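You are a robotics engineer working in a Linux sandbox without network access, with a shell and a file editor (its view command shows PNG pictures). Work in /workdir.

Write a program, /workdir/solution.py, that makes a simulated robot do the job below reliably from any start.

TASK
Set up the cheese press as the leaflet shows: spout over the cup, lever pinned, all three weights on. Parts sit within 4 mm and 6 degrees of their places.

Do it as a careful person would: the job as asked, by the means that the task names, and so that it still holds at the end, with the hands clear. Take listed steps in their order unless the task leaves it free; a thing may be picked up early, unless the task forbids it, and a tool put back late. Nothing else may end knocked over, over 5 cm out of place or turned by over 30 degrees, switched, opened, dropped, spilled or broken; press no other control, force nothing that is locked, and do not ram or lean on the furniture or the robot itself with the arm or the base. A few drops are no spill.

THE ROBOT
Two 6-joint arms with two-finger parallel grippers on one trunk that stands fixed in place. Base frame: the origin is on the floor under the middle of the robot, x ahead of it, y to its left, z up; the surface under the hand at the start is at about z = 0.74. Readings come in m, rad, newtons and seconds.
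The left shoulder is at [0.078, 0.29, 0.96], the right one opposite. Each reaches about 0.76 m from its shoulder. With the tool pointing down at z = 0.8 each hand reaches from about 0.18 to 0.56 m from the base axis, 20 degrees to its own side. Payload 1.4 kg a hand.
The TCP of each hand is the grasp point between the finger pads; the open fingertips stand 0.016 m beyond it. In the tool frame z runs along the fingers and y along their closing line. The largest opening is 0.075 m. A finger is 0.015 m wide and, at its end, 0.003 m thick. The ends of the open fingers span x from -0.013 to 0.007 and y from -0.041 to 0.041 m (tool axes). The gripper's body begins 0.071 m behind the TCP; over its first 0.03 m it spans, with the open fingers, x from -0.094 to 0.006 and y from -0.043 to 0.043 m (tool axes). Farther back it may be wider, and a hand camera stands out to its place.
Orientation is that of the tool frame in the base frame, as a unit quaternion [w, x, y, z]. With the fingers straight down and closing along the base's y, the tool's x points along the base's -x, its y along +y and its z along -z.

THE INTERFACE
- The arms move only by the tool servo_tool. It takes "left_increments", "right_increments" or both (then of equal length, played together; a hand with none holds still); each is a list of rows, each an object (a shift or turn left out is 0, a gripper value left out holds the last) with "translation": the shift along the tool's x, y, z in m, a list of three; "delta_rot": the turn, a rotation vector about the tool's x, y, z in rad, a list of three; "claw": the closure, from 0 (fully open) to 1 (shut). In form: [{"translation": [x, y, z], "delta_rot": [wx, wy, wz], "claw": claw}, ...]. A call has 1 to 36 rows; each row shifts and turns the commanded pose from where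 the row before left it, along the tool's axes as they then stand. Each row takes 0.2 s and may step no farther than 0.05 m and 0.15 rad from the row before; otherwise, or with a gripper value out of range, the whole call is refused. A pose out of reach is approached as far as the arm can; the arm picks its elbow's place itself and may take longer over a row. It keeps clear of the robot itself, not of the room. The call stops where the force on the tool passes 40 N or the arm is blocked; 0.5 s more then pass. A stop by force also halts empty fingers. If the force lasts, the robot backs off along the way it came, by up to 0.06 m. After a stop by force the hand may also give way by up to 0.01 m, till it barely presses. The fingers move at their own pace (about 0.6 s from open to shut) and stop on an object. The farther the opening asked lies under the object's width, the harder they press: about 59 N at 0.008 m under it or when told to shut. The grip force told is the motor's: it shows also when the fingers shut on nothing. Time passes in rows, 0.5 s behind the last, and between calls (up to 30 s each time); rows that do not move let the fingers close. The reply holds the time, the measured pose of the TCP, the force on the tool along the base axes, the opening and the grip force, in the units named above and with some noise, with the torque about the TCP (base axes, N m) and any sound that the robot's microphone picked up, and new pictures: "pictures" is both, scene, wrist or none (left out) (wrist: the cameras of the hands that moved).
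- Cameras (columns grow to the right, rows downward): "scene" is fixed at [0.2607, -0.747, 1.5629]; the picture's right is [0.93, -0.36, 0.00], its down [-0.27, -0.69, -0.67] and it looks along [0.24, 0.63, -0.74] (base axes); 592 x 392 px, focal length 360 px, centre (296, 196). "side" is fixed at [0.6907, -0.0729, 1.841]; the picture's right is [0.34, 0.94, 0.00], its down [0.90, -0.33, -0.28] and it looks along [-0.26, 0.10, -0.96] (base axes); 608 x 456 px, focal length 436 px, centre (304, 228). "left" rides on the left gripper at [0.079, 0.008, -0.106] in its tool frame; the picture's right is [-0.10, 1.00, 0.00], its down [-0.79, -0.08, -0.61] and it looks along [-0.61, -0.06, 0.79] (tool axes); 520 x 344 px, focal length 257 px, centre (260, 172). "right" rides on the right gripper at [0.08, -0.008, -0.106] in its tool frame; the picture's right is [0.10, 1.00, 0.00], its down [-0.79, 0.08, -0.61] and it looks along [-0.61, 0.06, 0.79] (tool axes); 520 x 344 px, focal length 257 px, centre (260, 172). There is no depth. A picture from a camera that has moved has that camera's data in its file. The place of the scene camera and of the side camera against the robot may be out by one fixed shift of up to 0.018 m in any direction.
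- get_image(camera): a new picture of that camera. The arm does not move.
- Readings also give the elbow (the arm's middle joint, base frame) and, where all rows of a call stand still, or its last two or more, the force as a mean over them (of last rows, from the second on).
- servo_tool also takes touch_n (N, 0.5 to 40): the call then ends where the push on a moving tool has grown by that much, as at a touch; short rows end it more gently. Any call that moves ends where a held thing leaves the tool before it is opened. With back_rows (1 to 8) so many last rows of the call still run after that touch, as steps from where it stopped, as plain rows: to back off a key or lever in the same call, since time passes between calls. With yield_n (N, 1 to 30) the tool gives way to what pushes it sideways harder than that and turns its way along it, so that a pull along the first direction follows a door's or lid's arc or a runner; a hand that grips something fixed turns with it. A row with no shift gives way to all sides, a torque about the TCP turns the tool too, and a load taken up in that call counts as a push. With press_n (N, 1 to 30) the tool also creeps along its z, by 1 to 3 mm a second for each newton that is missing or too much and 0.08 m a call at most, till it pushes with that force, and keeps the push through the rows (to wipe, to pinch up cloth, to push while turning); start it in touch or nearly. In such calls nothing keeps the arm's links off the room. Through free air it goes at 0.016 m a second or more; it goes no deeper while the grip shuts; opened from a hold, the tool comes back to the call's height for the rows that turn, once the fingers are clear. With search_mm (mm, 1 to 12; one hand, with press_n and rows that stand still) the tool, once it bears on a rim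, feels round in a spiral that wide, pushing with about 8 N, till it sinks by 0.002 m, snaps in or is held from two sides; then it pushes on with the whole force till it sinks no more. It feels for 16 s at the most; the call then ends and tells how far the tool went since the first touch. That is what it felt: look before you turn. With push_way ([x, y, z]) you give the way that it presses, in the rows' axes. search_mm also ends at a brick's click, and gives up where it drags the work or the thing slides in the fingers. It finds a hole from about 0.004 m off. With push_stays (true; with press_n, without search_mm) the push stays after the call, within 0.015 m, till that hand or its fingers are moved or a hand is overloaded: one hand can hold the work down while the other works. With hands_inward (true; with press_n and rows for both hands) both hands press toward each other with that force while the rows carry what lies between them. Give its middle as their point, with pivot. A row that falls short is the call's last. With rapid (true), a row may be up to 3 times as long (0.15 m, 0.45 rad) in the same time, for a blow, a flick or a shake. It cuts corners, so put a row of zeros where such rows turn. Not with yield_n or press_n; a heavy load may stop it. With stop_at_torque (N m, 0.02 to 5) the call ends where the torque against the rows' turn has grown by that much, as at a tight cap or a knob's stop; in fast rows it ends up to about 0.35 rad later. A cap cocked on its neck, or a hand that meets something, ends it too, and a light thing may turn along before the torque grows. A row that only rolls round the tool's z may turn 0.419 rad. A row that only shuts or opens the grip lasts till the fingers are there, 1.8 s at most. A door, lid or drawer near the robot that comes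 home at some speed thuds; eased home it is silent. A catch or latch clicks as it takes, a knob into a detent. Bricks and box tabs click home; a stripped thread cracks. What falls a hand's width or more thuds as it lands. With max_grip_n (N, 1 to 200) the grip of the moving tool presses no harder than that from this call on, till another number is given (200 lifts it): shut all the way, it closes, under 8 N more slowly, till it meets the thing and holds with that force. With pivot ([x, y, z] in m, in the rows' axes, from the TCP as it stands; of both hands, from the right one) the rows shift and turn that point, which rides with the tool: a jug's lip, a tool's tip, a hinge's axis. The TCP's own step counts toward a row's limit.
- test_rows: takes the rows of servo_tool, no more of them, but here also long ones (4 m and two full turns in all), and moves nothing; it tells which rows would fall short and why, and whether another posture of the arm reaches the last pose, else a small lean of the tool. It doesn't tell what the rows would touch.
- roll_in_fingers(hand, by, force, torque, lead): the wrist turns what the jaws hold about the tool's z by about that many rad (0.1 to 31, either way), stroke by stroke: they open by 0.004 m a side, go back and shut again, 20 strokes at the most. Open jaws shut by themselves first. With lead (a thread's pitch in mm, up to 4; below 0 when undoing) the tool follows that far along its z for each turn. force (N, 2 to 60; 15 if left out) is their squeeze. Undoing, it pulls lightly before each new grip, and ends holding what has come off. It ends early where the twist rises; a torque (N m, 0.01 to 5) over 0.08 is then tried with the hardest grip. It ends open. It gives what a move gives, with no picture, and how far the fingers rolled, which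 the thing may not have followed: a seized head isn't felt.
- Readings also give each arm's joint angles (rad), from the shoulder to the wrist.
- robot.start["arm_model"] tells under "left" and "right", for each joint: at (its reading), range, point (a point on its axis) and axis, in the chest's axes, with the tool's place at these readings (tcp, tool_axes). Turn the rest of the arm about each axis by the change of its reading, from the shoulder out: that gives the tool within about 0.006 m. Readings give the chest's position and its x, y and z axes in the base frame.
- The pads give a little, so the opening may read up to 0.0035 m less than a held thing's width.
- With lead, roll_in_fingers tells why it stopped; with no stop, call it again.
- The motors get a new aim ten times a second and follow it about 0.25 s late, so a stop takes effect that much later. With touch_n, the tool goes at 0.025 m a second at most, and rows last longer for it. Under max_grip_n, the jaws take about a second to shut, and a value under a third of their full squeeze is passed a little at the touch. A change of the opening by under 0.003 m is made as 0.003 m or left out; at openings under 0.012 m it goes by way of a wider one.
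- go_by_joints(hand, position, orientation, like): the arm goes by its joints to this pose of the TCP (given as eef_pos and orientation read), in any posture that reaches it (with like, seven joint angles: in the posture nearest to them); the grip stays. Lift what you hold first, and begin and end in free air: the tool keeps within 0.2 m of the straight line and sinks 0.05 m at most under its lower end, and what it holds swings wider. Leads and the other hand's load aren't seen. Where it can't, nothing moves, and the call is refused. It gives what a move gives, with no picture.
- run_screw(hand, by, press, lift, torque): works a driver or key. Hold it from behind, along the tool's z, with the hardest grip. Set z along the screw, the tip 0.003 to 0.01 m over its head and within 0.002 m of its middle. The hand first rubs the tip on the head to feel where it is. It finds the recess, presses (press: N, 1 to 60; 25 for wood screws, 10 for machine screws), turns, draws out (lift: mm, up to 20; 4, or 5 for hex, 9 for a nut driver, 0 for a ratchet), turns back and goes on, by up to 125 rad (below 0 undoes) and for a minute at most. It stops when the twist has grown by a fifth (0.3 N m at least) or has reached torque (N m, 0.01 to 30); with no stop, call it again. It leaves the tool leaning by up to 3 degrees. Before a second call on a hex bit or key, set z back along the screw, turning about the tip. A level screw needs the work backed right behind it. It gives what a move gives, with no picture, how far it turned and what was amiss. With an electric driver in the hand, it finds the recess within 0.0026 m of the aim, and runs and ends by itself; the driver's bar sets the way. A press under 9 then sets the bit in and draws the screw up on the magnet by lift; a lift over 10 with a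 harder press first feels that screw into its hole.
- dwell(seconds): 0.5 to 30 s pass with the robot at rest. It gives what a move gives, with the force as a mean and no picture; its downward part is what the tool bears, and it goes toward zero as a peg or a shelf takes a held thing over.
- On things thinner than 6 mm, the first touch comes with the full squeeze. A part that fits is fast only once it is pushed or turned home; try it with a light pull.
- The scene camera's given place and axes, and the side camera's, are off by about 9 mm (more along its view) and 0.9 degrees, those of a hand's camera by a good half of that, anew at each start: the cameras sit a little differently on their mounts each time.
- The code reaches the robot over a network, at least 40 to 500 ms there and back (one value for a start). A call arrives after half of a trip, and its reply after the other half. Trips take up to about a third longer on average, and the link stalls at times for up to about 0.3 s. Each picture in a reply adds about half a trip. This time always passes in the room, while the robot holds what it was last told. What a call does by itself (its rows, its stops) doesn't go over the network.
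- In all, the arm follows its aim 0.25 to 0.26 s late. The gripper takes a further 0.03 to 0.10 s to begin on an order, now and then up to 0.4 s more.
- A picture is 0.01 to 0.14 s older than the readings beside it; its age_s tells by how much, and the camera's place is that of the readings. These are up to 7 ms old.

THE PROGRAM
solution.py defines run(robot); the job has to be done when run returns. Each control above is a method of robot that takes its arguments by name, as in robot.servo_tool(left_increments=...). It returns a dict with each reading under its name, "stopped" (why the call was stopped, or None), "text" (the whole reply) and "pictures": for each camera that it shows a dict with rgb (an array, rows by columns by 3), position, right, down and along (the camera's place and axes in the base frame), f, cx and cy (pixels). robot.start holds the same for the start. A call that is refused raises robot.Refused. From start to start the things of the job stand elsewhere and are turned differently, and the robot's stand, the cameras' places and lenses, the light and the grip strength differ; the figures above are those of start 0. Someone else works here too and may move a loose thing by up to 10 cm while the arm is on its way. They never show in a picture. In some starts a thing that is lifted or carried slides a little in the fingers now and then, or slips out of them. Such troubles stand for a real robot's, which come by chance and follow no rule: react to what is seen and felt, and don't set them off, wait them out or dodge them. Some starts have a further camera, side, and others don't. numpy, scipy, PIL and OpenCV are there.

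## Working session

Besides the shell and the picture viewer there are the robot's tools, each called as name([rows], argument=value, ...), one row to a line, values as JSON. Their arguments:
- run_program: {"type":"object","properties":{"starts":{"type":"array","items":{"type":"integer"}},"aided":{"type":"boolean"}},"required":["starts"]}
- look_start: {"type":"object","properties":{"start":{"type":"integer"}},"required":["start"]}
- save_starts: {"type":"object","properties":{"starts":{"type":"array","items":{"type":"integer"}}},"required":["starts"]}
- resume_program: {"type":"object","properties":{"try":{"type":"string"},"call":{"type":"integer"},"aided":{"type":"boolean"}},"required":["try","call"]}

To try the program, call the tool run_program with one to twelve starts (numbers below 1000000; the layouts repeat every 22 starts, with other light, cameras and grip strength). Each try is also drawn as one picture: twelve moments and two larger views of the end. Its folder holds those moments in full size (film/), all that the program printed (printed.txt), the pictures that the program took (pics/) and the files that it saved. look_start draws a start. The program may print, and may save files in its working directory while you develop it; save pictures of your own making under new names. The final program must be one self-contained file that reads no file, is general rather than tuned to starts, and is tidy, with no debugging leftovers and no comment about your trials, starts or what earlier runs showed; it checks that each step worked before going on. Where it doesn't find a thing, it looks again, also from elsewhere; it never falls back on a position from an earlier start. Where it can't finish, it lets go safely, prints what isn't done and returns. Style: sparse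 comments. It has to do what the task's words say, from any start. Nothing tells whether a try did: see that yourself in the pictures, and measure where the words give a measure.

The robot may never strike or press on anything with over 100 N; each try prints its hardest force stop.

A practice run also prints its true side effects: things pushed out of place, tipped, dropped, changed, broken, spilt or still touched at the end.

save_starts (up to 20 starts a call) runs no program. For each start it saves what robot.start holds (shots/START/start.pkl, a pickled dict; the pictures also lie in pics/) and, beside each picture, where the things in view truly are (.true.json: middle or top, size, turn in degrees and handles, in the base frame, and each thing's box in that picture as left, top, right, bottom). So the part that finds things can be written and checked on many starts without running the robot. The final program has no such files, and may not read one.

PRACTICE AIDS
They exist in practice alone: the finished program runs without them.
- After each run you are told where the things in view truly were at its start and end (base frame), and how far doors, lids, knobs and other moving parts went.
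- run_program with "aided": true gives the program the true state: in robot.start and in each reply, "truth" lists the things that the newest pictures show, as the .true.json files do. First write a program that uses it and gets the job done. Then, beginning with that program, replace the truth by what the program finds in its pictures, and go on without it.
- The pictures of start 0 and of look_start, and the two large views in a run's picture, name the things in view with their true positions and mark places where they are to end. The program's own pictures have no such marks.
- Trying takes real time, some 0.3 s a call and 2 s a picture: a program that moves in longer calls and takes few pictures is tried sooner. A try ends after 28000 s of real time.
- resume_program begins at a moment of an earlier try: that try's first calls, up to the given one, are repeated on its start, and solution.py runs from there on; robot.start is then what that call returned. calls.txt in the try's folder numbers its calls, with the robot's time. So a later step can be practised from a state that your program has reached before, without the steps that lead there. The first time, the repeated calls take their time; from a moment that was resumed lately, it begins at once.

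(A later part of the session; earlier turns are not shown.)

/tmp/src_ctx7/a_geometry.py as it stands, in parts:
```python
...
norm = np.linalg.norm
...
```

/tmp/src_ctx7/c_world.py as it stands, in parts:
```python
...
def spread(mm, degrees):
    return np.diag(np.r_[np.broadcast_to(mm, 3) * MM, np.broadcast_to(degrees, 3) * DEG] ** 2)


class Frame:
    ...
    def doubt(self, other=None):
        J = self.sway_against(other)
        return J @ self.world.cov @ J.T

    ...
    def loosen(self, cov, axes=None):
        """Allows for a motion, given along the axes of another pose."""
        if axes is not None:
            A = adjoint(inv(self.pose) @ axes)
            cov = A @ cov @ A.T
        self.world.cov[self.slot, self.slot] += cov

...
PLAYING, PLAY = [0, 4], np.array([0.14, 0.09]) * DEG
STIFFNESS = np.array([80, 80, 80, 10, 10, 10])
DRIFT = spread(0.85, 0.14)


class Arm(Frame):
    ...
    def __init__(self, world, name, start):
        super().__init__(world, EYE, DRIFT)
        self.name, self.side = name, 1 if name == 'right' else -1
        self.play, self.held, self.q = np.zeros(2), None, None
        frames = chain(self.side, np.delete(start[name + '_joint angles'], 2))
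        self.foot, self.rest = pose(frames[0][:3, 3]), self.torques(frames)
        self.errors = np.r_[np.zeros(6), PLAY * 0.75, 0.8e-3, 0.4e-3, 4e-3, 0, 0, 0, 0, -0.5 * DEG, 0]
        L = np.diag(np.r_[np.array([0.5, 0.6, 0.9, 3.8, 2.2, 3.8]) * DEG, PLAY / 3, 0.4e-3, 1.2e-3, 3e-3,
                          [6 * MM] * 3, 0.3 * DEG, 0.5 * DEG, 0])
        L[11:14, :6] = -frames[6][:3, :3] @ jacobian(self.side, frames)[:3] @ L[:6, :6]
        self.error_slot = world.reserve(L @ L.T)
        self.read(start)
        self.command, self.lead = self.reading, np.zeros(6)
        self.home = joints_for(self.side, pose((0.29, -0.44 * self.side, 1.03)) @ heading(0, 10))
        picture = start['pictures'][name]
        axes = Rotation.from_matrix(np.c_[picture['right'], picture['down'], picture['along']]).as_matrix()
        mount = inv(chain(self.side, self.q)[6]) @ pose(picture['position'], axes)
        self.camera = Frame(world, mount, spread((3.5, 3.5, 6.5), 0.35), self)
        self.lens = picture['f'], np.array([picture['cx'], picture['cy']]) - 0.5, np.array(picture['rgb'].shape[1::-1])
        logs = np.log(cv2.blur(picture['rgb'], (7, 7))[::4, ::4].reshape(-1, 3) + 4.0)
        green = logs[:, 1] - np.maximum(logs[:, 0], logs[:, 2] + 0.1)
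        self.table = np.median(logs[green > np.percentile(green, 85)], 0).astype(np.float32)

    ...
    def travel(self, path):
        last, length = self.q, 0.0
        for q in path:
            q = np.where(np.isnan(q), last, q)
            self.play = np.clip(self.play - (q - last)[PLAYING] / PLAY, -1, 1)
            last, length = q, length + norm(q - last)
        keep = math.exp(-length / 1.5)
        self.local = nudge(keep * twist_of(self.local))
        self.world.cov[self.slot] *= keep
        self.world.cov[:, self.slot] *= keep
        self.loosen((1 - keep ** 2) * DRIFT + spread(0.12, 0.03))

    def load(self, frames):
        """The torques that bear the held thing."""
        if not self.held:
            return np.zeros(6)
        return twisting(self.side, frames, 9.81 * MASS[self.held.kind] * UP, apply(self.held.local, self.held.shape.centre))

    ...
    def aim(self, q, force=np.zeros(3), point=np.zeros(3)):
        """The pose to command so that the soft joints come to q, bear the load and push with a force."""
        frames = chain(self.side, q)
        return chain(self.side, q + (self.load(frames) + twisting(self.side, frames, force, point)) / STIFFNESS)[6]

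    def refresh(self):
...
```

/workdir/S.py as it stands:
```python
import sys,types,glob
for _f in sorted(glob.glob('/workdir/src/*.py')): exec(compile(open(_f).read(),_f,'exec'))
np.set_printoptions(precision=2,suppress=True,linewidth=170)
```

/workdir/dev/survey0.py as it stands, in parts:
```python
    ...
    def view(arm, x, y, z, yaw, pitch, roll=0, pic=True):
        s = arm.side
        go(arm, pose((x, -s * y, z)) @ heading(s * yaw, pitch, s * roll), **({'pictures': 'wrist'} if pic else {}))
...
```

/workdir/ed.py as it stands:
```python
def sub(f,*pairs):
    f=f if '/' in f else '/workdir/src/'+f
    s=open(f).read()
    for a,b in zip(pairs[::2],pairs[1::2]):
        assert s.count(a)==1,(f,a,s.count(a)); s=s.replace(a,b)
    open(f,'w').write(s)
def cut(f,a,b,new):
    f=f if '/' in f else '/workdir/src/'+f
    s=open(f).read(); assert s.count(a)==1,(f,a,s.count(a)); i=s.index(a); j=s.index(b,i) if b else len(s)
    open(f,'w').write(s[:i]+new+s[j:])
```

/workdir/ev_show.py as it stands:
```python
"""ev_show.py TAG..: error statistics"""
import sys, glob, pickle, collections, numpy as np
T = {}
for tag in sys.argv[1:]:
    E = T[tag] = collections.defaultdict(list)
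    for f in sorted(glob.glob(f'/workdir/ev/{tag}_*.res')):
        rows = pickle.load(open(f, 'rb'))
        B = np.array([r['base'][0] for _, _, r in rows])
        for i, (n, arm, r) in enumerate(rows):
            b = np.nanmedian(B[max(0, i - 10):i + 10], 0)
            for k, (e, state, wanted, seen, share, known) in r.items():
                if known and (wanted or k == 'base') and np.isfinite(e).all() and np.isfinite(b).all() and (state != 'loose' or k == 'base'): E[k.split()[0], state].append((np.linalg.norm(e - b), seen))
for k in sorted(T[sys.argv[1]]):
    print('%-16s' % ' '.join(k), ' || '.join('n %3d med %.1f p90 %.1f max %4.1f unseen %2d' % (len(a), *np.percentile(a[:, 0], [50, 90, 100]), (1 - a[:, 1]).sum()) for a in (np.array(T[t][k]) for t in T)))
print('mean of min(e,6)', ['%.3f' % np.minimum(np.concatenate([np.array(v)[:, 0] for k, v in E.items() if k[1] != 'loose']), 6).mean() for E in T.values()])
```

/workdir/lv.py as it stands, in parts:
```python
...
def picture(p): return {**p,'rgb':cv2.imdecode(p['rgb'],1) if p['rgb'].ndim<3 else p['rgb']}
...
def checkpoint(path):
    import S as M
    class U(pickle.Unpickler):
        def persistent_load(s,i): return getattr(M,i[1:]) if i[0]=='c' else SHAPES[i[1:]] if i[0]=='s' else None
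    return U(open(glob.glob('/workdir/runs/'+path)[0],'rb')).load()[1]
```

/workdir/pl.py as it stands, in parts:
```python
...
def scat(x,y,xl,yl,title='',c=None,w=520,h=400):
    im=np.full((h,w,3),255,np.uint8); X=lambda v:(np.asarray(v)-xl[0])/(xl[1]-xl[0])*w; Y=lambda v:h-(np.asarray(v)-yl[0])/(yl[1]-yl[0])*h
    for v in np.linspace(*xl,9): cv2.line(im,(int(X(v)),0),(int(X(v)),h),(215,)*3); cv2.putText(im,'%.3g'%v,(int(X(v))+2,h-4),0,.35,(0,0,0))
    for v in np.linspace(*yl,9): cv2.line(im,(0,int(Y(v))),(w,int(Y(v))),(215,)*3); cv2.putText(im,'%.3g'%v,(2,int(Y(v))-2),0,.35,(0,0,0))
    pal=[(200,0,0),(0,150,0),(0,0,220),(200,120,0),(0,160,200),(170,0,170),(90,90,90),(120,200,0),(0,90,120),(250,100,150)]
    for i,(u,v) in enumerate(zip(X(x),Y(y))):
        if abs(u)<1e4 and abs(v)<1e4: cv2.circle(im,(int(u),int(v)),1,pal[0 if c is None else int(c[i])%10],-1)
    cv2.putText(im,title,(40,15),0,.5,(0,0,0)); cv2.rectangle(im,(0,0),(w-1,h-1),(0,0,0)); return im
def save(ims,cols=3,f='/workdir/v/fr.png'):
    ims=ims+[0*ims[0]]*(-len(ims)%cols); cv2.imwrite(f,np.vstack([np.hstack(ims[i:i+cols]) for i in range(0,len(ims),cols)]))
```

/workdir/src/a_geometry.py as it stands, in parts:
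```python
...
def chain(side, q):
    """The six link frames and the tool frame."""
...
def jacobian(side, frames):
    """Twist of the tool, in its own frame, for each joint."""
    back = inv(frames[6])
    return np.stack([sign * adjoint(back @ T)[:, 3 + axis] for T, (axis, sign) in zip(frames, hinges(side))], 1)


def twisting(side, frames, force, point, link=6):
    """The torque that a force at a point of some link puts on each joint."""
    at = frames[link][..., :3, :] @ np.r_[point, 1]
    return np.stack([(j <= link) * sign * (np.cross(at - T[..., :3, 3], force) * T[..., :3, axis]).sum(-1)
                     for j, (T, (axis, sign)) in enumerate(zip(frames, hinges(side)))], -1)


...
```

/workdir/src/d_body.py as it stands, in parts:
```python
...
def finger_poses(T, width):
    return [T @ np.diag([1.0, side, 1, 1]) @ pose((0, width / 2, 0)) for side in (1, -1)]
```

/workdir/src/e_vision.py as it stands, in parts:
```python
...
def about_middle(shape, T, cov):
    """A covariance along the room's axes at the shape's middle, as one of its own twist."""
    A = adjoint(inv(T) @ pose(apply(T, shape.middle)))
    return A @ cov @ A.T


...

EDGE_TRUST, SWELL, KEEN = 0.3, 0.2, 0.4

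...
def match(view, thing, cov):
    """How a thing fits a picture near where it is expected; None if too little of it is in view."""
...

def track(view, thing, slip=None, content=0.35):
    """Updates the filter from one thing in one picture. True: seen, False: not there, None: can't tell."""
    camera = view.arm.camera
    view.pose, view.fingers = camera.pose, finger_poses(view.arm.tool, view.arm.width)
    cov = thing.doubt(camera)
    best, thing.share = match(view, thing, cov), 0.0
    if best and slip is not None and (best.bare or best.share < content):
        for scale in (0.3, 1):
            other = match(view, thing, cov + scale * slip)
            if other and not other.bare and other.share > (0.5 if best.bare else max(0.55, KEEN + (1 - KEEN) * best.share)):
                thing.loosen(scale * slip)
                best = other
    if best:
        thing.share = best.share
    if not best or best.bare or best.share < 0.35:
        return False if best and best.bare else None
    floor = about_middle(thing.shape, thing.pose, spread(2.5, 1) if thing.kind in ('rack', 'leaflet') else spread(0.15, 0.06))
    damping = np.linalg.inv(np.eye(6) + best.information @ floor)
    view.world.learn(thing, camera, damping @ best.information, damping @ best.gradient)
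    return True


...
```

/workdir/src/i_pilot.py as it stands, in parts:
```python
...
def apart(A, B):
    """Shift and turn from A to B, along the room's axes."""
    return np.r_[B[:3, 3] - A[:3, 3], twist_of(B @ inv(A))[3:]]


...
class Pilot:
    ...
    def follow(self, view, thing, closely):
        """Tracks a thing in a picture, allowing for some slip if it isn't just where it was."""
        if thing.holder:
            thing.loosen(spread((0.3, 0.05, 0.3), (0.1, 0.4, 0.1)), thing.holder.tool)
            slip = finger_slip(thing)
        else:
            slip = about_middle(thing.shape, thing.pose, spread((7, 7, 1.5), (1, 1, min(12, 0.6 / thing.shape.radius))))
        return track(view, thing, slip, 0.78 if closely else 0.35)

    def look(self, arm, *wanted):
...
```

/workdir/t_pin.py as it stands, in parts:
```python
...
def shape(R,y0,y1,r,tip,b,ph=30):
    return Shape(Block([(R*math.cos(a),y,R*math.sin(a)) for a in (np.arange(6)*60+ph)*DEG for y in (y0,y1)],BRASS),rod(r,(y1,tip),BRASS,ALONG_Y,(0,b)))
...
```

```bash
cd /workdir && export OMP_NUM_THREADS=1 OPENBLAS_NUM_THREADS=1 && cat > /tmp/t4.py <<'E'
import sys; sys.path.insert(0,'/workdir')
from S import *
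import pickle; from pl import *
from scipy.optimize import least_squares
out=pickle.load(open('/tmp/fric.pkl','rb')); ds=sorted({o['d'] for o in out})
last={};pairs=[]
for o in out:
    k=o['d'],o['side']; T=chain(o['side'],o['q1'])[6]; o['T']=T; o['lag']=apart(T,chain(o['side'],o['path'][-1])[6])
    R=T[:3,:3]; o['J']=block_diag(R,R)@jacobian(o['side'],chain(o['side'],o['q1']))
    p=last.get(k); last[k]=o
    if p and not o['fault'] and not p['fault'] and o['grip']==p['grip'] and not o['claw'] and len(o['path'])<11 and o['d'] not in('016_start119',): pairs.append((p,o))
print(len(pairs))
def state(o): return np.r_[[o['q0']],o['path'][3:-2]+(o['q1']-o['path'][-1]),[o['q1']]] if len(o['path'])>10 else np.array([o['q0'],o['q1']])
def play(s,P,w):
    for a,b in zip(P,P[1:]): s=np.clip(s+(b-a)/w,-1,1)
    return s
for name,sel in (('big',lambda p,o:norm(o['T'][:3,3]-p['T'][:3,3])>.012),('small',lambda p,o:norm(o['T'][:3,3]-p['T'][:3,3])<.012)):
  PP=[x for x in pairs if sel(*x)]; print(name,len(PP))
  for w in (.002,.008,.03):
    S={};
    for o in out:
        k=o['d'],o['side']; o['s']=S[k]=play(S.get(k,np.zeros(6)),state(o),w)
    Y=np.array([o['lag']-p['lag'] for p,o in PP]); Xm=np.array([o['J']*o['s']-p['J']*p['s'] for p,o in PP]); W=np.array([1,1,1,.15,.15,.15])
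    r=least_squares(lambda f:((Y-Xm@f)*W).ravel()*1e3,np.zeros(6),loss='soft_l1'); E=Y-Xm@r.x
    print(w,r.x*1e3,'before',np.percentile(norm(Y[:,:3],axis=1)*1e3,[50,75,90,97]),'after',np.percentile(norm(E[:,:3],axis=1)*1e3,[50,75,90,97]))
PP=pairs
save([scat([1e3*(o['T'][j,3]-p['T'][j,3]) for p,o in PP],[1e3*o['lag'][j] for p,o in PP],(-60,60),(-12,12),'move vs lag '+'xyz'[j],[o['grip']*2 for p,o in PP]) for j in range(3)]+[scat([1e3*(o['T'][j,3]-p['T'][j,3]) for p,o in PP],[1e3*(o['lag']-p['lag'])[j] for p,o in PP],(-60,60),(-12,12),'move vs change of lag '+'xyz'[j],[o['grip']*2 for p,o in PP]) for j in range(3)])
E
python /tmp/t4.py
```

```text
1741
big 471
0.002 [0.58 8.39 3.07 1.9  0.5  0.59] before [ 2.83  6.79 10.75 21.03] after [ 2.14  3.58  7.47 13.4 ]
0.008 [1.51 8.36 2.82 2.66 1.19 0.99] before [ 2.83  6.79 10.75 21.03] after [ 2.06  3.45  7.53 13.32]
0.03 [1.28 8.93 1.68 1.49 0.38 0.82] before [ 2.83  6.79 10.75 21.03] after [ 2.36  4.16  7.9  14.42]
small 1270
0.002 [-0.37  4.15  3.59  4.38  0.85 -0.4 ] before [ 2.64  8.03 13.17 19.23] after [ 2.89  7.18 12.53 19.24]
0.008 [-0.18  4.14  3.55  5.06  0.95 -1.09] before [ 2.64  8.03 13.17 19.23] after [ 2.81  7.59 12.79 19.31]
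0.03 [-0.65  3.04  3.21  3.97 -0.36 -2.64] before [ 2.64  8.03 13.17 19.23] after [ 2.73  7.82 13.07 19.41]
```

View /workdir/v/fr.png

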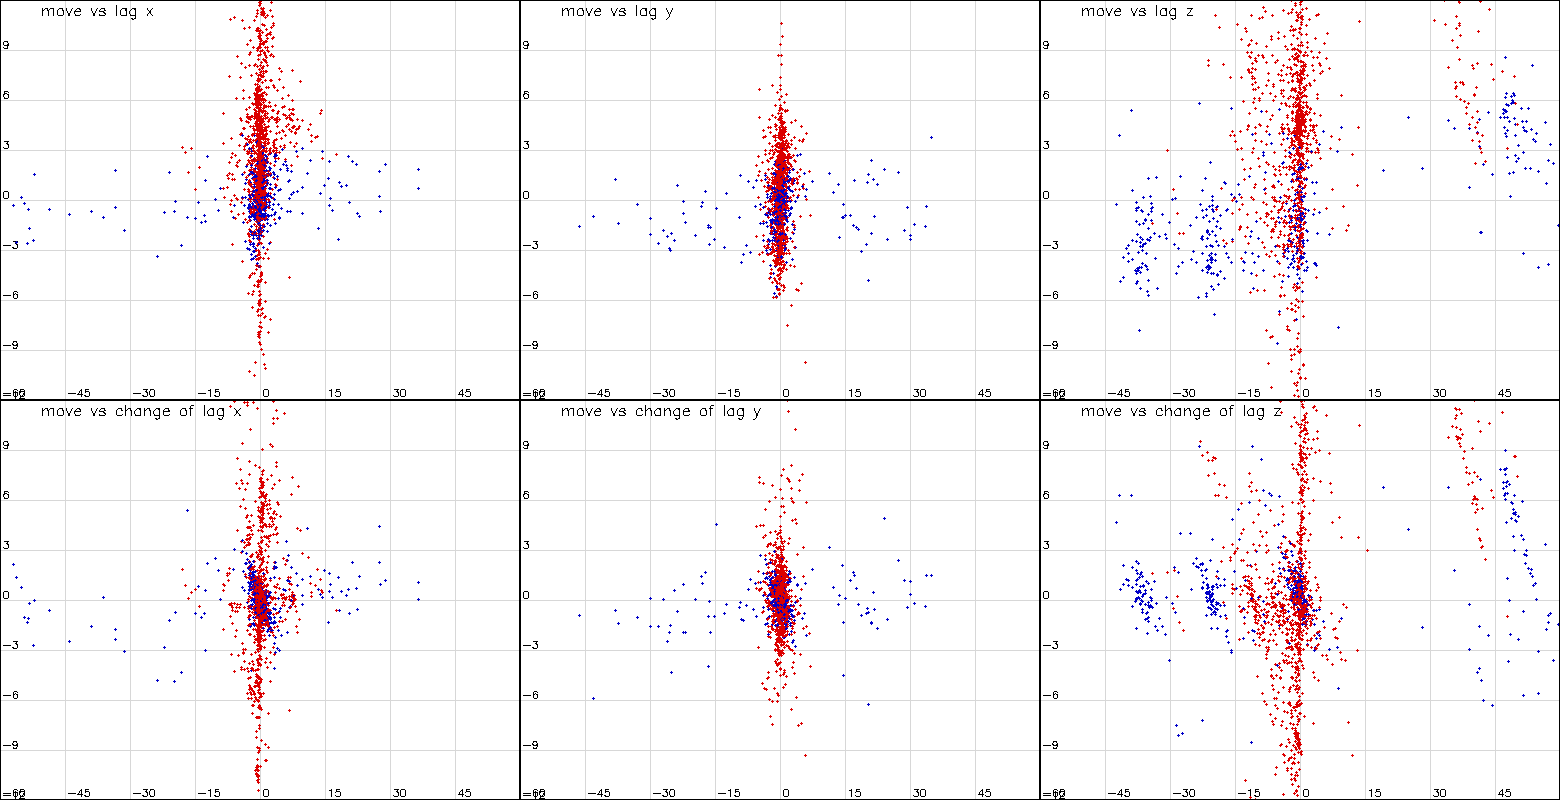

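```bash
cd /workdir && export OMP_NUM_THREADS=1 OPENBLAS_NUM_THREADS=1 && python - <<'E'
from ed import *
sub('c_world.py', """STIFFNESS = np.array([80, 80, 80, 10, 10, 10])
""", """STIFFNESS = np.array([80, 80, 80, 10, 10, 10])
FRICTION, TURNABOUT = np.array([1, 7, 3, 2, 1, 1]) * 1e-3, 0.016
""", "self.play, self.held, self.q = np.zeros(2), None, None", "self.play, self.drag, self.held, self.q = np.zeros(2), np.zeros(6), None, None",
"""            last, length = q, length + norm(q - last)
""", """            self.drag = np.clip(self.drag + (q - last) / TURNABOUT, -1, 1)
            last, length = q, length + norm(q - last)
""", '''        """The pose to command so that the soft joints come to q, bear the load and push with a force."""
        frames = chain(self.side, q)
        return chain(self.side, q + (self.load(frames) + twisting(self.side, frames, force, point)) / STIFFNESS)[6]
''', '''        """The poses to command so that the soft joints come to the postures q, bear the load and push with a force."""
        frames, drags = chain(self.side, q), [self.drag]
        for step in np.diff(np.vstack([self.q, q]), axis=0):
            drags.append(np.clip(drags[-1] + step / TURNABOUT, -1, 1))
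        torques = self.load(frames) + twisting(self.side, frames, force, point)
        return chain(self.side, q + torques / STIFFNESS + FRICTION * np.reshape(drags[1:], q.shape))[6]
''')
cut('e_vision.py', 'def track(', '    if best:\n        thing.share', '''SLIPS = (0.03, 0.1), (0.3, 0.3), (1, 0.33)


def track(view, thing, slip=None, content=0.35, least=0.35):
    """Updates the filter from one thing in one picture. True: seen, False: not there, None: can't tell.

    The farther it would have slipped, the better it has to fit there."""
    camera = view.arm.camera
    view.pose, view.fingers = camera.pose, finger_poses(view.arm.tool, view.arm.width)
    cov = thing.doubt(camera)
    best, thing.share, slipped = match(view, thing, cov), 0.0, 0
    for scale, gain in SLIPS if best and slip is not None else ():
        if best.bare or best.share < min(content, 0.95 - gain):
            other = match(view, thing, cov + scale * slip)
            if other and not other.bare and other.share > (0.5 if best.bare else max(0.62, best.share + gain)):
                best, slipped = other, scale
    if slipped:
        thing.loosen(slipped * slip)
''')
sub('e_vision.py', "best.share < 0.35:", "best.share < least:", "EDGE_TRUST, SWELL, KEEN = 0.3, 0.2, 0.4", "EDGE_TRUST, SWELL = 0.3, 0.2")
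sub('i_pilot.py', """        else:
            slip = about_middle(thing.shape, thing.pose, spread((7, 7, 1.5), (1, 1, min(12, 0.6 / thing.shape.radius))))
""", """        else:
            turn, lift = min(12, 0.6 / thing.shape.radius), 0.1 if thing is self.world.base else 1
            slip = about_middle(thing.shape, thing.pose, spread((7, 7, 1.5 * lift), (lift, lift, turn)))
            slip *= 0.06 if thing.fitted else 1
""")
sub('/workdir/lv.py', "    return U(open(glob.glob('/workdir/runs/'+path)[0],'rb')).load()[1]", "    j=U(open(glob.glob('/workdir/runs/'+path)[0],'rb')).load()[1]\n    for a in j.world.arms: a.__dict__.setdefault('drag',np.zeros(6))\n    return j")
E
./ev.sh c; python ev_show.py b c; ./lf.sh 016_start128 43 157 cup noglide | cut -c1-150 | head -90
```

```text
bar fitted       n  54 med 1.0 p90 4.5 max  6.7 unseen  1 || n  54 med 0.8 p90 1.6 max  2.1 unseen  1
bar held         n  39 med 0.9 p90 1.5 max  2.4 unseen  0 || n  39 med 0.9 p90 1.6 max  1.9 unseen  0
base loose       n 914 med 0.1 p90 0.3 max 11.2 unseen 180 || n 914 med 0.1 p90 0.3 max  7.6 unseen 181
cup fitted       n  14 med 1.8 p90 2.8 max  3.1 unseen  0 || n  14 med 1.8 p90 6.9 max  9.4 unseen  1
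cup held         n  40 med 1.6 p90 2.6 max 13.2 unseen  0 || n  40 med 1.6 p90 12.9 max 13.5 unseen  2
follower fitted  n  11 med 1.2 p90 1.8 max  1.9 unseen  2 || n  11 med 1.1 p90 1.9 max  1.9 unseen  2
follower held    n  27 med 1.1 p90 1.9 max  2.0 unseen  0 || n  27 med 1.0 p90 1.8 max  2.0 unseen  0
lever fitted     n  71 med 1.3 p90 3.4 max 11.6 unseen  0 || n  71 med 1.3 p90 2.9 max  8.8 unseen  0
lever held       n 146 med 2.0 p90 4.3 max  8.9 unseen  0 || n 146 med 1.6 p90 3.4 max  6.6 unseen  0
mold fitted      n  37 med 1.2 p90 1.6 max  1.7 unseen  0 || n  37 med 1.0 p90 1.6 max  1.7 unseen  0
mold held        n  25 med 1.2 p90 2.0 max  2.8 unseen  0 || n  25 med 1.2 p90 2.2 max  2.5 unseen  0
pan fitted       n  38 med 1.0 p90 1.7 max  1.9 unseen  1 || n  38 med 1.0 p90 1.6 max  1.9 unseen  1
pan held         n  26 med 1.6 p90 2.2 max  2.9 unseen  0 || n  26 med 1.5 p90 2.1 max  3.0 unseen  0
pin fitted       n  12 med 1.3 p90 2.1 max  2.8 unseen  4 || n  12 med 1.2 p90 1.9 max  1.9 unseen  4
pin held         n 145 med 1.5 p90 2.5 max 10.4 unseen 47 || n 145 med 1.3 p90 6.3 max 10.7 unseen 46
plunger fitted   n  20 med 1.9 p90 3.3 max  4.4 unseen  0 || n  20 med 1.8 p90 3.0 max  3.6 unseen  0
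plunger held     n  36 med 2.2 p90 5.9 max 20.3 unseen  0 || n  36 med 2.2 p90 3.0 max  8.5 unseen  0
post fitted      n  14 med 1.8 p90 2.7 max  2.9 unseen  0 || n  14 med 1.5 p90 2.7 max  3.3 unseen  0
post held        n  42 med 1.6 p90 2.4 max  5.0 unseen  0 || n  42 med 1.5 p90 2.3 max  3.0 unseen  0
spindle fitted   n  47 med 2.0 p90 3.1 max  4.3 unseen  3 || n  47 med 1.7 p90 2.4 max  3.2 unseen  2
spindle held     n  22 med 1.6 p90 2.4 max  2.8 unseen  0 || n  22 med 1.5 p90 2.3 max  2.4 unseen  0
weight fitted    n  18 med 1.3 p90 6.8 max 15.1 unseen  1 || n  18 med 1.3 p90 2.3 max  3.0 unseen  0
weight held      n  31 med 1.7 p90 2.6 max 15.1 unseen  0 || n  31 med 1.9 p90 2.8 max  3.0 unseen  0
mean of min(e,6) ['1.776', '1.605']
43 travel left (0.288 0.443 1.030) pitch 11
43 find leaflet True [789 21.7 869.1] tilt 1 1.42/0.89 1.11/0.59 1.11/0.56
43 find bar True [438.5 -191.2 749 ] tilt 0 (0.5 -3.2 0.0) 1.13/0.62 0.55/0.27 0.52/0.22
43 find mold True [575.5 493.5 769.4] tilt 0 1.33/0.78 0.82/0.47 0.61/0.20
43 find pan True [369.6 502.9 749.6] tilt 0 (-2.4 -0.1 -0.4) 1.27/0.63 1.24/0.63 1.17/0.56
43 find follower True [360.3 43.4 756.6] tilt 0 (1.3 -2.6 -0.4) 1.34/0.72 0.69/0.22 0.68/0.22
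43 find lever True [490.7 -185.7 750 ] tilt 0 (0.7 -3.7 -0.0) 1.13/0.73 0.48/0.30 0.44/0.22 [1.6s]
43 find rack True [581.3 -166.7 752.5] tilt 0 1.19/0.72 1.10/0.64 0.88/0.50
43 find post False [0 0 91.] tilt 0 0.84/0.50 0.81/0.47 0.78/0.45 [3.9s]
43 find cup True [355.2 258 756.8] tilt 0 1.22/0.53
43 find weight 1 True [325 -86.5 747.5] tilt 0 (0.0 -1.5 -0.5) 1.31/0.89 1.24/0.85 0.31/0.00
43 find weight 2 True [354.5 -164.9 747.5] tilt 0 (0.5 -1.9 -0.5) 1.25/0.85 0.31/0.00 0.30/0.00
43 find weight 3 True [329.4 -324.9 752.3] tilt 17 (-0.6 -2.9 4.3) 0.94/0.64 0.92/0.63 0.64/0.54 [2.1s]
43 find plunger True [665.9 -108.9 780 ] tilt 0 (1.9 -2.9 -0.0) 1.01/0.61 0.87/0.44 0.86/0.44
43 find pin True [336 152.9 749 ] tilt 0 (-2.0 -0.1 0.0) 1.34/0.64 0.85/0.24 0.83/0.31
43 find spindle True [443 -370 780.] tilt 0 (-0.0 -3.0 0.0) 1.48/0.80
43 find post True [447 -93.8 774.4] tilt 91 (2.0 -1.8 -1.6) 1.15/0.80 0.69/0.35 0.65/0.34 [4.3s]
43 STEP cup
43 plan cup: fit cost 0.8 left (0.353 0.258 0.769) pitch 15
43 TAKE cup left
44 travel left (0.339 0.258 0.824) pitch 15
45 MISLAID cup
45 look l cup?5(-54.8 -36.0 -0.2)
45 TROUBLE cup: it has moved
45 SEEK cup
46 travel left (0.291 0.223 0.988) pitch 14
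47 look l
47 find cup True [410.3 292.9 756.8] tilt 0 1.29/0.58
47 plan cup: fit cost 0.8 left (0.408 0.293 0.769) pitch 15
47 TAKE cup left
48 travel left (0.394 0.292 0.821) pitch 15
49 look l cup:62(-1.0 -1.7 -0.2)
51 look l cup:66(-0.9 -1.8 -0.2)
54 grip left 0.0 -> 51.6 mm 14 N
56 MISLAID pan
56 look l cup:72(1.9 -0.9 -1.1)
56 plan cup: fit cost 0.5 left (0.405 0.293 0.809) pitch 15
56 FIT cup left
57 travel left (0.470 0.151 0.800) pitch 14
58 look l cup:66(2.2 -1.2 -2.1)
60 look l cup:71(2.0 -1.3 -1.3)
63 slide True gap 1.1 off [-0.2 -0.4 -0 0.9 -1.3 0.8] F [0.8 -0.1 0.9]
64 shove F [array([1.6, -0.4, 3.5])]
65 press (1.5,) gap -0.3 off [-0.2 -0.4 -0 0.2 -3.6 0.8] F [-1.3 0.8 0 ]
67 look l cup:68(-2.1 -1.3 0.1)
67 enter True gap 1.3 off [-3 -0 0 4.6 33.9 2.1] F [-0.8 0.7 0 ]
69 grip left 75.0 -> 74.7 mm 0 N
71 look l cup:70(-2.1 -1.4 0.5)
71 misfit cup 3.9 mm 1.9 deg
71 TROUBLE cup: it is not in its place
71 plan cup: fit cost 1.2 right (0.465 0.150 0.773) pitch 43
72 travel left (0.288 0.444 1.032) pitch 12
72 TAKE cup right
73 travel right (0.427 0.151 0.814) pitch 43
74 look r cup:62(-5.4 -1.2 1.5)
77 look r cup:60(-4.8 -1.2 1.2)
80 grip right 0.0 -> 51.6 mm 14 N
82 look r cup:62(-4.5 -1.0 2.3)
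82 plan cup: fit cost 4.3 right (0.461 0.146 0.784) pitch 43
82 FIT cup right
83 travel right (0.467 0.150 0.797) pitch 49
84 look r cup:76(-1.6 -1.4 0.2)
86 look r cup:71(1.6 -0.4 -0.7)
93 shove F [array([2.9, 3.2, -1.1])]
94 press (np.float64(2.0), False) gap 7.8 off [-1.5 0.9 0 -3.4 0.5 2.9] F [-0.4 -1.3 0.4]
95 shove F [array([-0.3, 1 , 0.2])]
96 press (np.float64(2.0), True) gap 6.9 off [-1.9 2.3 -0 3.3 -1 2.2] F [-4.2 -5.9 0.5]
98 shove F [array([-3.7, -2.5, 1.6])]
99 press (np.float64(3.0), True) gap 5.9 off [-3 1.7 0 -1.3 -0.3 4.9] F [-1.5 -1.3 -0.5]
101 shove F [array([0.6, 1 , 2.6])]
102 press (np.float64(4.0), True) gap 4.8 off [-1.7 1.4 0 1.2 0.4 4 ] F [-0.1 -0.7 -0.5]
102 slide False gap 4.8 off [-1.7 1.4 0 1.2 0.4 4 ] F [-0.1 -0.7 -0.5]
104 look r cup:53(-10.0 -5.9 -0.2)
104 enter False gap 6.1 off [-12.7 -4 -0.2 19.1 108.6 4.3] F [-0.2 0.3 0.2]
104 WITHDRAW cup gap 6.1
105 slide True gap 8.4 off [-2.1 -5.2 -0 -8.2 25.6 -2.7] F [-1.2 -0.9 1.2]
107 travel left (0.500 0.291 0.859) pitch 43
110 look r cup:68(-2.0 -1.3 -1.1)
111 look l cup:50(1.3 -0.2 -0.3)
118 shove F [array([-3.9, -5.1, 1.7])]
119 press (np.float64(2.0), False) gap 8.1 off [2.2 0.1 -0 6.5 1.4 -1.2] F [1.4 2.1 -1.7]
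121 shove F [array([-1 , -1.1, 0.7])]
122 press (np.float64(2.0), True) gap 7.8 off [2.4 -1.8 0 -1.1 3.1 -6.8] F [-0.8 -0.5 0.1]
123 shove F [array([-0.5, -0.5, -0.2])]
124 press (np.float64(3.0), True) gap 6.8 off [1.7 0.3 -0 8.4 5.6 -2.5] F [-0.7 -1.3 0.6]
126 shove F [array([1.5, 2.5, 1.3])]
127 press (np.float64(4.0), True) gap 5.0 off [1.2 0.5 0 6.8 5.5 1.3] F [0.5 -0.5 -0.6]
129 shove F [array([1 , 1.1, -0.1])]
130 press (np.float64(2.0), False) gap 4.5 off [0.6 -0 0 5.3 8.5 -0 ] F [-0.8 -0.5 -1 ]
132 shove F [array([-1 , 1.1, 0.1])]
```

```bash
cd /workdir && ls && wc -l src/*.py && cat src/i_pilot.py
```

```text
S.py
build.py
dev
dv.py
ed.py
ev
ev.sh
ev_pic.py
ev_rec.py
ev_run.py
ev_show.py
ev_slip.py
ex
lf.sh
lg.sh
lv.py
mont.py
pics
pl.py
rl.py
rp.py
runs
shots
solution.py
src
start0
t_all.py
t_cam.py
t_crop.py
t_dbg.py
t_err.py
t_err2.py
t_find.py
t_fing.py
t_fric.py
t_lab.py
t_mock.py
t_pin.py
t_plan.py
t_rough.py
t_smoke.py
t_stiff.py
t_stiff2.py
t_track.py
t_x.py
tl.py
v
   173 src/a_geometry.py
   249 src/b_shapes.py
   246 src/c_world.py
    39 src/d_body.py
   321 src/e_vision.py
   229 src/f_search.py
   130 src/g_room.py
   225 src/h_plan.py
   263 src/i_pilot.py
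   487 src/j_job.py
  2362 total


# ------------------------------------------------------- moving and looking

MOST_LEAD = np.r_[[0.016] * 3, [0.06] * 3]


def apart(A, B):
    """Shift and turn from A to B, along the room's axes."""
    return np.r_[B[:3, 3] - A[:3, 3], twist_of(B @ inv(A))[3:]]


def led(T, lead):
    return pose(T[..., :3, 3] + lead[..., :3], nudge(lead)[..., :3, :3] @ T[..., :3, :3])


def within_limits(arm, poses):
    return chain(arm.side, np.clip(joints_for(arm.side, np.array(poses)), LOW + 0.02, HIGH - 0.02))[6]


def viewpoints(arm, points, near, far, n=5000):
    """Postures in which the camera has one of the points in the free part of its picture."""
    random = arm.world.random
    H = heading(*random.uniform((-120, 0, -110), (120, 105, 110), (n, 3)).T)
    spots = unit(np.c_[random.uniform((-0.5, -0.45), (0.5, -0.12), (n, 2)), np.ones(n)]) * random.uniform(near, far, (n, 1))
    spots = (H[:, :3, :3] @ apply(arm.camera.local, spots)[..., None])[..., 0]
    Q = arm.solve(pose(random.choice(points, n) - spots) @ H)
    return Q[(slack(Q) > 0.2) & (np.abs(Q[:, 4] - HALF) < 1.0)]


class Pilot:
    def __init__(self, robot):
        self.robot, self.world = robot, World(robot.start)
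        self.views = []

    def servo(self, paths, opening=None, **options):
        """Plays the commanded poses of one arm or both, and comes to rest."""
        paths, rows = {arm: np.concatenate([[arm.command], within_limits(arm, poses)]) for arm, poses in paths.items()}, {}
        for arm, poses in paths.items():
            rows[arm] = [{'translation': t[:3].tolist(), 'delta_rot': t[3:].tolist()}
                         for t in twist_of(inv(poses[:-1]) @ poses[1:])] + [{}]
            if opening is not None:
                rows[arm][0]['claw'] = float(np.clip(1 - opening / WIDEST, 0, 1))
        for part in np.array_split(np.arange(len(poses)), 1 + (len(poses) - 1) // 36):
            try:
                reply = self.robot.servo_tool(**{arm.name + '_increments': [rows[arm][i] for i in part] for arm in rows}, **options)
            except self.robot.Refused as refusal:
                raise Trouble(refusal)
            fault = reply['stopped'] or any('reach' in key for key in reply) and 'out of reach'
            for arm in self.world.arms:
                arm.width = reply[arm.name + '_width']
            for arm, poses in paths.items():
                arm.read(reply, joints_for(arm.side, poses[part]))
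                arm.command = poses[min(part[-1] + 1, len(poses) - 1)]
                if fault:
                    arm.command, arm.lead = arm.reading, np.zeros(6)
            if fault:
                raise Trouble(fault)

    def grip(self, arm, opening, **options):
        self.servo({arm: [arm.command]}, opening, **options)

    def travel(self, arm, goal, opening=None, make_way=True):
        """Goes by a free way to a posture."""
        width, other = arm.width if opening is None else opening, self.world.other(arm)
        if slack(goal) <= 0:
            raise Trouble('out of reach')
        stops = route(arm, goal, width)
        if stops is None and make_way and not other.held and not other.parked:
            self.travel(other, other.home, WIDEST, False)
            stops = route(arm, goal, width)
        if stops is None:
            raise Trouble('no free way')
        Q = np.concatenate([np.linspace(a, b, 30, endpoint=False) for a, b in zip([arm.q] + stops, stops)] + [[goal]])
        T = chain(arm.side, Q)[6]
        tips = apply(T @ arm.held.local, arm.held.shape.skin[:4]) if arm.held else T[:, None, :3, 3]
        effort = np.maximum.reduce([norm(np.diff(T[:, :3, 3], axis=0), axis=1) / 0.032,
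                                    norm(np.diff(tips, axis=0), axis=2).max(1) / 0.04,
                                    turn_of(inv(T[:-1]) @ T[1:]) / 0.12, np.abs(np.diff(Q, axis=0)).max(1) / 0.12])
        done = np.r_[0, np.cumsum(effort)]
        effort = effort * (1 + np.exp(-done[:-1]) + 1.5 * np.exp(done[1:] - done[-1])) * (1.25 if arm.held else 1)
        done = np.r_[0, np.cumsum(effort + 1e-9)]
        times = np.linspace(0, done[-1], 2 + int(done[-1]))[1:]
        Q = np.stack([np.interp(times, done, column) for column in Q.T], 1)
        fading = np.outer(np.exp(-times / 4), apart(arm.aim(arm.q), arm.command))
        self.servo({arm: led(arm.aim(Q), fading)}, opening)
        arm.lead = np.clip(0.7 * apart(arm.aim(arm.q), arm.command), -MOST_LEAD / 2, MOST_LEAD / 2)

    def park(self, arm):
        if not arm.held and not arm.parked:
            self.travel(arm, arm.home, WIDEST)

    def shove(self, moves, step=0.004):
        """Moves tools straight through true poses, at each of which they push with a force at a point of theirs."""
        paths = {arm: [arm.command] for arm in moves[0]}
        for move in moves:
            aims = {arm: led(arm.aim(arm.solve(T), *push), arm.lead) for arm, (T, *push) in move.items()}
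            change = norm(np.reshape([apart(paths[arm][-1], aims[arm]) for arm in aims], (-1, 2, 3)), axis=2)
            for arm, aim in aims.items():
                paths[arm] += list(between(paths[arm][-1], aim, 1 + int((change / (step, 0.06)).max())))
        self.servo({arm: poses[1:] for arm, poses in paths.items()})

    def glide(self, arm, T, learn=0.7, step=0.014):
        """Moves the tool straight toward a true pose, and learns by how much the command has to lead."""
        self.shove([{arm: (T,)}], step)
        arm.lead = np.clip(arm.lead + learn * (apart(arm.aim(arm.q), arm.command) - arm.lead), -MOST_LEAD, MOST_LEAD)

    def bring(self, arm, T, within, marks=np.zeros((1, 3)), most=4, weights=np.ones((3, 3)) * np.eye(3)):
        """Glides until the marks, given in the tool's frame, are near enough to where the pose T has them."""
        for _ in range(most):
            miss = norm((apply(arm.tool, marks) - apply(T, marks)) @ weights, axis=1).max()
            if miss < within and turn_of(inv(T) @ arm.tool) < 1.2 * DEG:
                return
            self.glide(arm, T)
        if norm(arm.tool[:3, 3] - T[:3, 3]) > 0.012:
            raise Trouble('the hand is held up')

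    def snap(self, arm):
        view = View(self.world, arm, self.robot.get_image(camera=arm.name)['pictures'][arm.name])
        self.views = self.views[-11:] + [view]
        return view

    def follow(self, view, thing, closely):
        """Tracks a thing in a picture, allowing for some slip if it isn't just where it was."""
        if thing.holder:
            thing.loosen(spread((0.3, 0.05, 0.3), (0.1, 0.4, 0.1)), thing.holder.tool)
            slip = finger_slip(thing)
        else:
            turn, lift = min(12, 0.6 / thing.shape.radius), 0.1 if thing is self.world.base else 1
            slip = about_middle(thing.shape, thing.pose, spread((7, 7, 1.5 * lift), (lift, lift, turn)))
            slip *= 0.06 if thing.fitted else 1
        return track(view, thing, slip, 0.78 if closely else 0.35)

    def look(self, arm, *wanted):
        """Takes a picture and brings the known things up to date; gives those that were seen."""
        view, seen = self.snap(arm), []
        eye = view.pose[:3, 3]
        things = sorted(self.world.known(), key=lambda t: norm(t.middle - eye) / t.shape.radius ** 0.5)
        for thing in things:
            if thing in wanted or len(seen) < 6 and norm(thing.middle - eye) < 0.55:
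                state = self.follow(view, thing, thing in wanted)
                seen += [thing] * bool(state)
                if state is False and not thing.holder and not thing.fitted:
                    self.mislay(thing)
        view.pose = arm.camera.pose
        return seen

    def mislay(self, thing):
        thing.known = False

    def view_from(self, arm, Q, rate, keep_off=None, most=70):
        """Goes to the free posture among Q that has the best rating; tells whether there was one."""
        Q = Q[:600]
        Q = Q[Room(arm).clearance(Q, WIDEST) > 0.024]
        if keep_off is not None and len(Q):
            Q = Q[gaps_between(body_beads(arm.frames(Q), WIDEST), RADII, *keep_off) > 0.03]
        Q = Q[:most]
        rates = np.array([rate(Eye(self.world, arm, T, WIDEST), q) for T, q in zip(arm.frames(Q)[6], Q)])
        rates = rates * np.exp(-0.08 * norm((Q - arm.q) * PACE, axis=1))
        for i in np.argsort(-rates)[:3]:
            if rates[i] > 0 and route(arm, Q[i], WIDEST):
                self.travel(arm, Q[i], WIDEST)
                return True
        return False

    def overhead(self, arm, points, near, far):
        """Viewpoints at which the hand stays above anything that may stand on the table."""
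        Q = viewpoints(arm, points, near, far, 9000)
        T = arm.frames(Q)[6]
        return Q[(lowest(arm, Q) > CRUISE + 0.01) & (T[:, 0, 3] < 0.62) & (T[:, 2, 2] < -0.6)]

    def calibrate(self, arm):
        """Learns the arm's errors from the base of the press, seen in unlike postures."""
        base, used = self.world.base, []

        def rate(eye, q):
            novelty = min(norm((q - p) * (0.7, 1, 1, 1, 1.3, 1)) for p in used)
            return min(eye.sight(base.shape, base.pose, eye.screens(base), 60).weight.sum(), 700) * min(novelty, 1.3)

        for x, y, yaw, pitch in ((0.4, 0.08, 25, 16), (0.46, -0.02, 15, 25), (0.44, 0.16, 60, 22), (0.33, -0.03, 5, 12)) * 2:
            if not base.known or not used:
                self.travel(arm, joints_for(arm.side, pose((x, -arm.side * y, 1.03)) @ heading(arm.side * yaw, pitch)), WIDEST)
            elif not self.view_from(arm, self.overhead(arm, [base.middle - 0.05 * UP], 0.28, 0.42), rate):
                continue
            view = self.snap(arm)
            if not (base.known and track(view, base) and base.share > 0.5):
                base.known = False
                if not (find([view], base, roughly=True) and track(view, base)):
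                    continue
                used = used[:2]
            used.append(arm.q)
            if len(used) == 5:
                break
        if len(used) < 3:
            raise Trouble('the base of the press was not found')

    def scan(self, arm, cells, wanted):
        """Takes the picture that shows most of the places which are still wanted."""
        def shown(eye):
            index = eye.shows(cells, eye.screens())
            return index, np.minimum(0.38 / norm(cells[index] - eye.pose[:3, 3], axis=1), 1.1) ** 3

        def rate(eye, _):
            index, sharpness = shown(eye)
            return np.minimum(wanted[index], 1) @ sharpness

        points = cells[(wanted > 0.5 * wanted.max()) & (arm.side * cells[:, 1] < 0.15)]
        if not len(points) or not self.view_from(arm, self.overhead(arm, points, 0.28, 0.45), rate):
            return False
        self.look(arm)
        index, sharpness = shown(self.views[-1])
        wanted[index] *= np.exp(-0.9 * sharpness)
        return True

    def survey(self):
        world = self.world
        cells = grid(np.arange(0.19, 0.82, 0.04), np.arange(-0.56, 0.57, 0.04), [TABLE + 0.012])
        wanted, views = np.ones(len(cells)), []
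        for arm in world.arms:
            find_mount(View(world, arm, self.robot.start['pictures'][arm.name]))
        self.park(world.left)
        for arm in world.arms[::-1]:
            self.calibrate(arm)
            views.append(self.views[-1])
            for _ in range(5):
                if not world.base.known:
                    self.calibrate(arm)
                views += self.views[-1:] * self.scan(arm, cells, wanted)
            self.park(arm)
        world.top = Top(views)
        things = [world.things[name] for name in SEARCH_ORDER]
        for thing in things * 2:
            if not thing.known:
                find(views, thing)
        for thing in things:
            if not thing.known:
                with suppress(Trouble):
                    self.seek(thing, earlier=views)

    def seek(self, thing, near=None, earlier=()):
        """Looks for a thing, first near where it was and then everywhere, until it is found."""
        world, views = self.world, [*earlier, *self.views[-1:]]
        cells = grid(np.arange(0.17, 0.86, 0.035), np.arange(-0.6, 0.61, 0.035), [TABLE + 0.012])
        cells = cells[world.top.beyond(cells) < 0]
        wanted = 0.1 + (0 * cells[:, 0] if near is None else np.exp(-(norm(cells[:, :2] - near[:2], axis=1) / 0.13) ** 2))
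        if near is None and earlier:
            wanted += Clues(views, thing).hints(cells)
        for count in range(10):
            free = [arm for arm in world.arms if not arm.held]
            arm = max(free, key=lambda arm: wanted ** 2 @ np.exp(-3 * arm.side * cells[:, 1]))
            self.park(world.other(arm))
            if self.scan(arm, cells, wanted):
                views = views[-5:] + self.views[-1:]
                for other in world.things.values():
                    if not other.known and (other is thing or count == 1):
                        find(views, other, near if count < 3 and other is thing else None)
            if thing.known:
                return
        raise Trouble('it is not to be found')


SEARCH_ORDER = ['leaflet', 'bar', 'mold', 'pan', 'follower', 'lever', 'rack', 'post', 'cup', 'weight 1', 'weight 2',
                'weight 3', 'plunger', 'pin', 'spindle']
```

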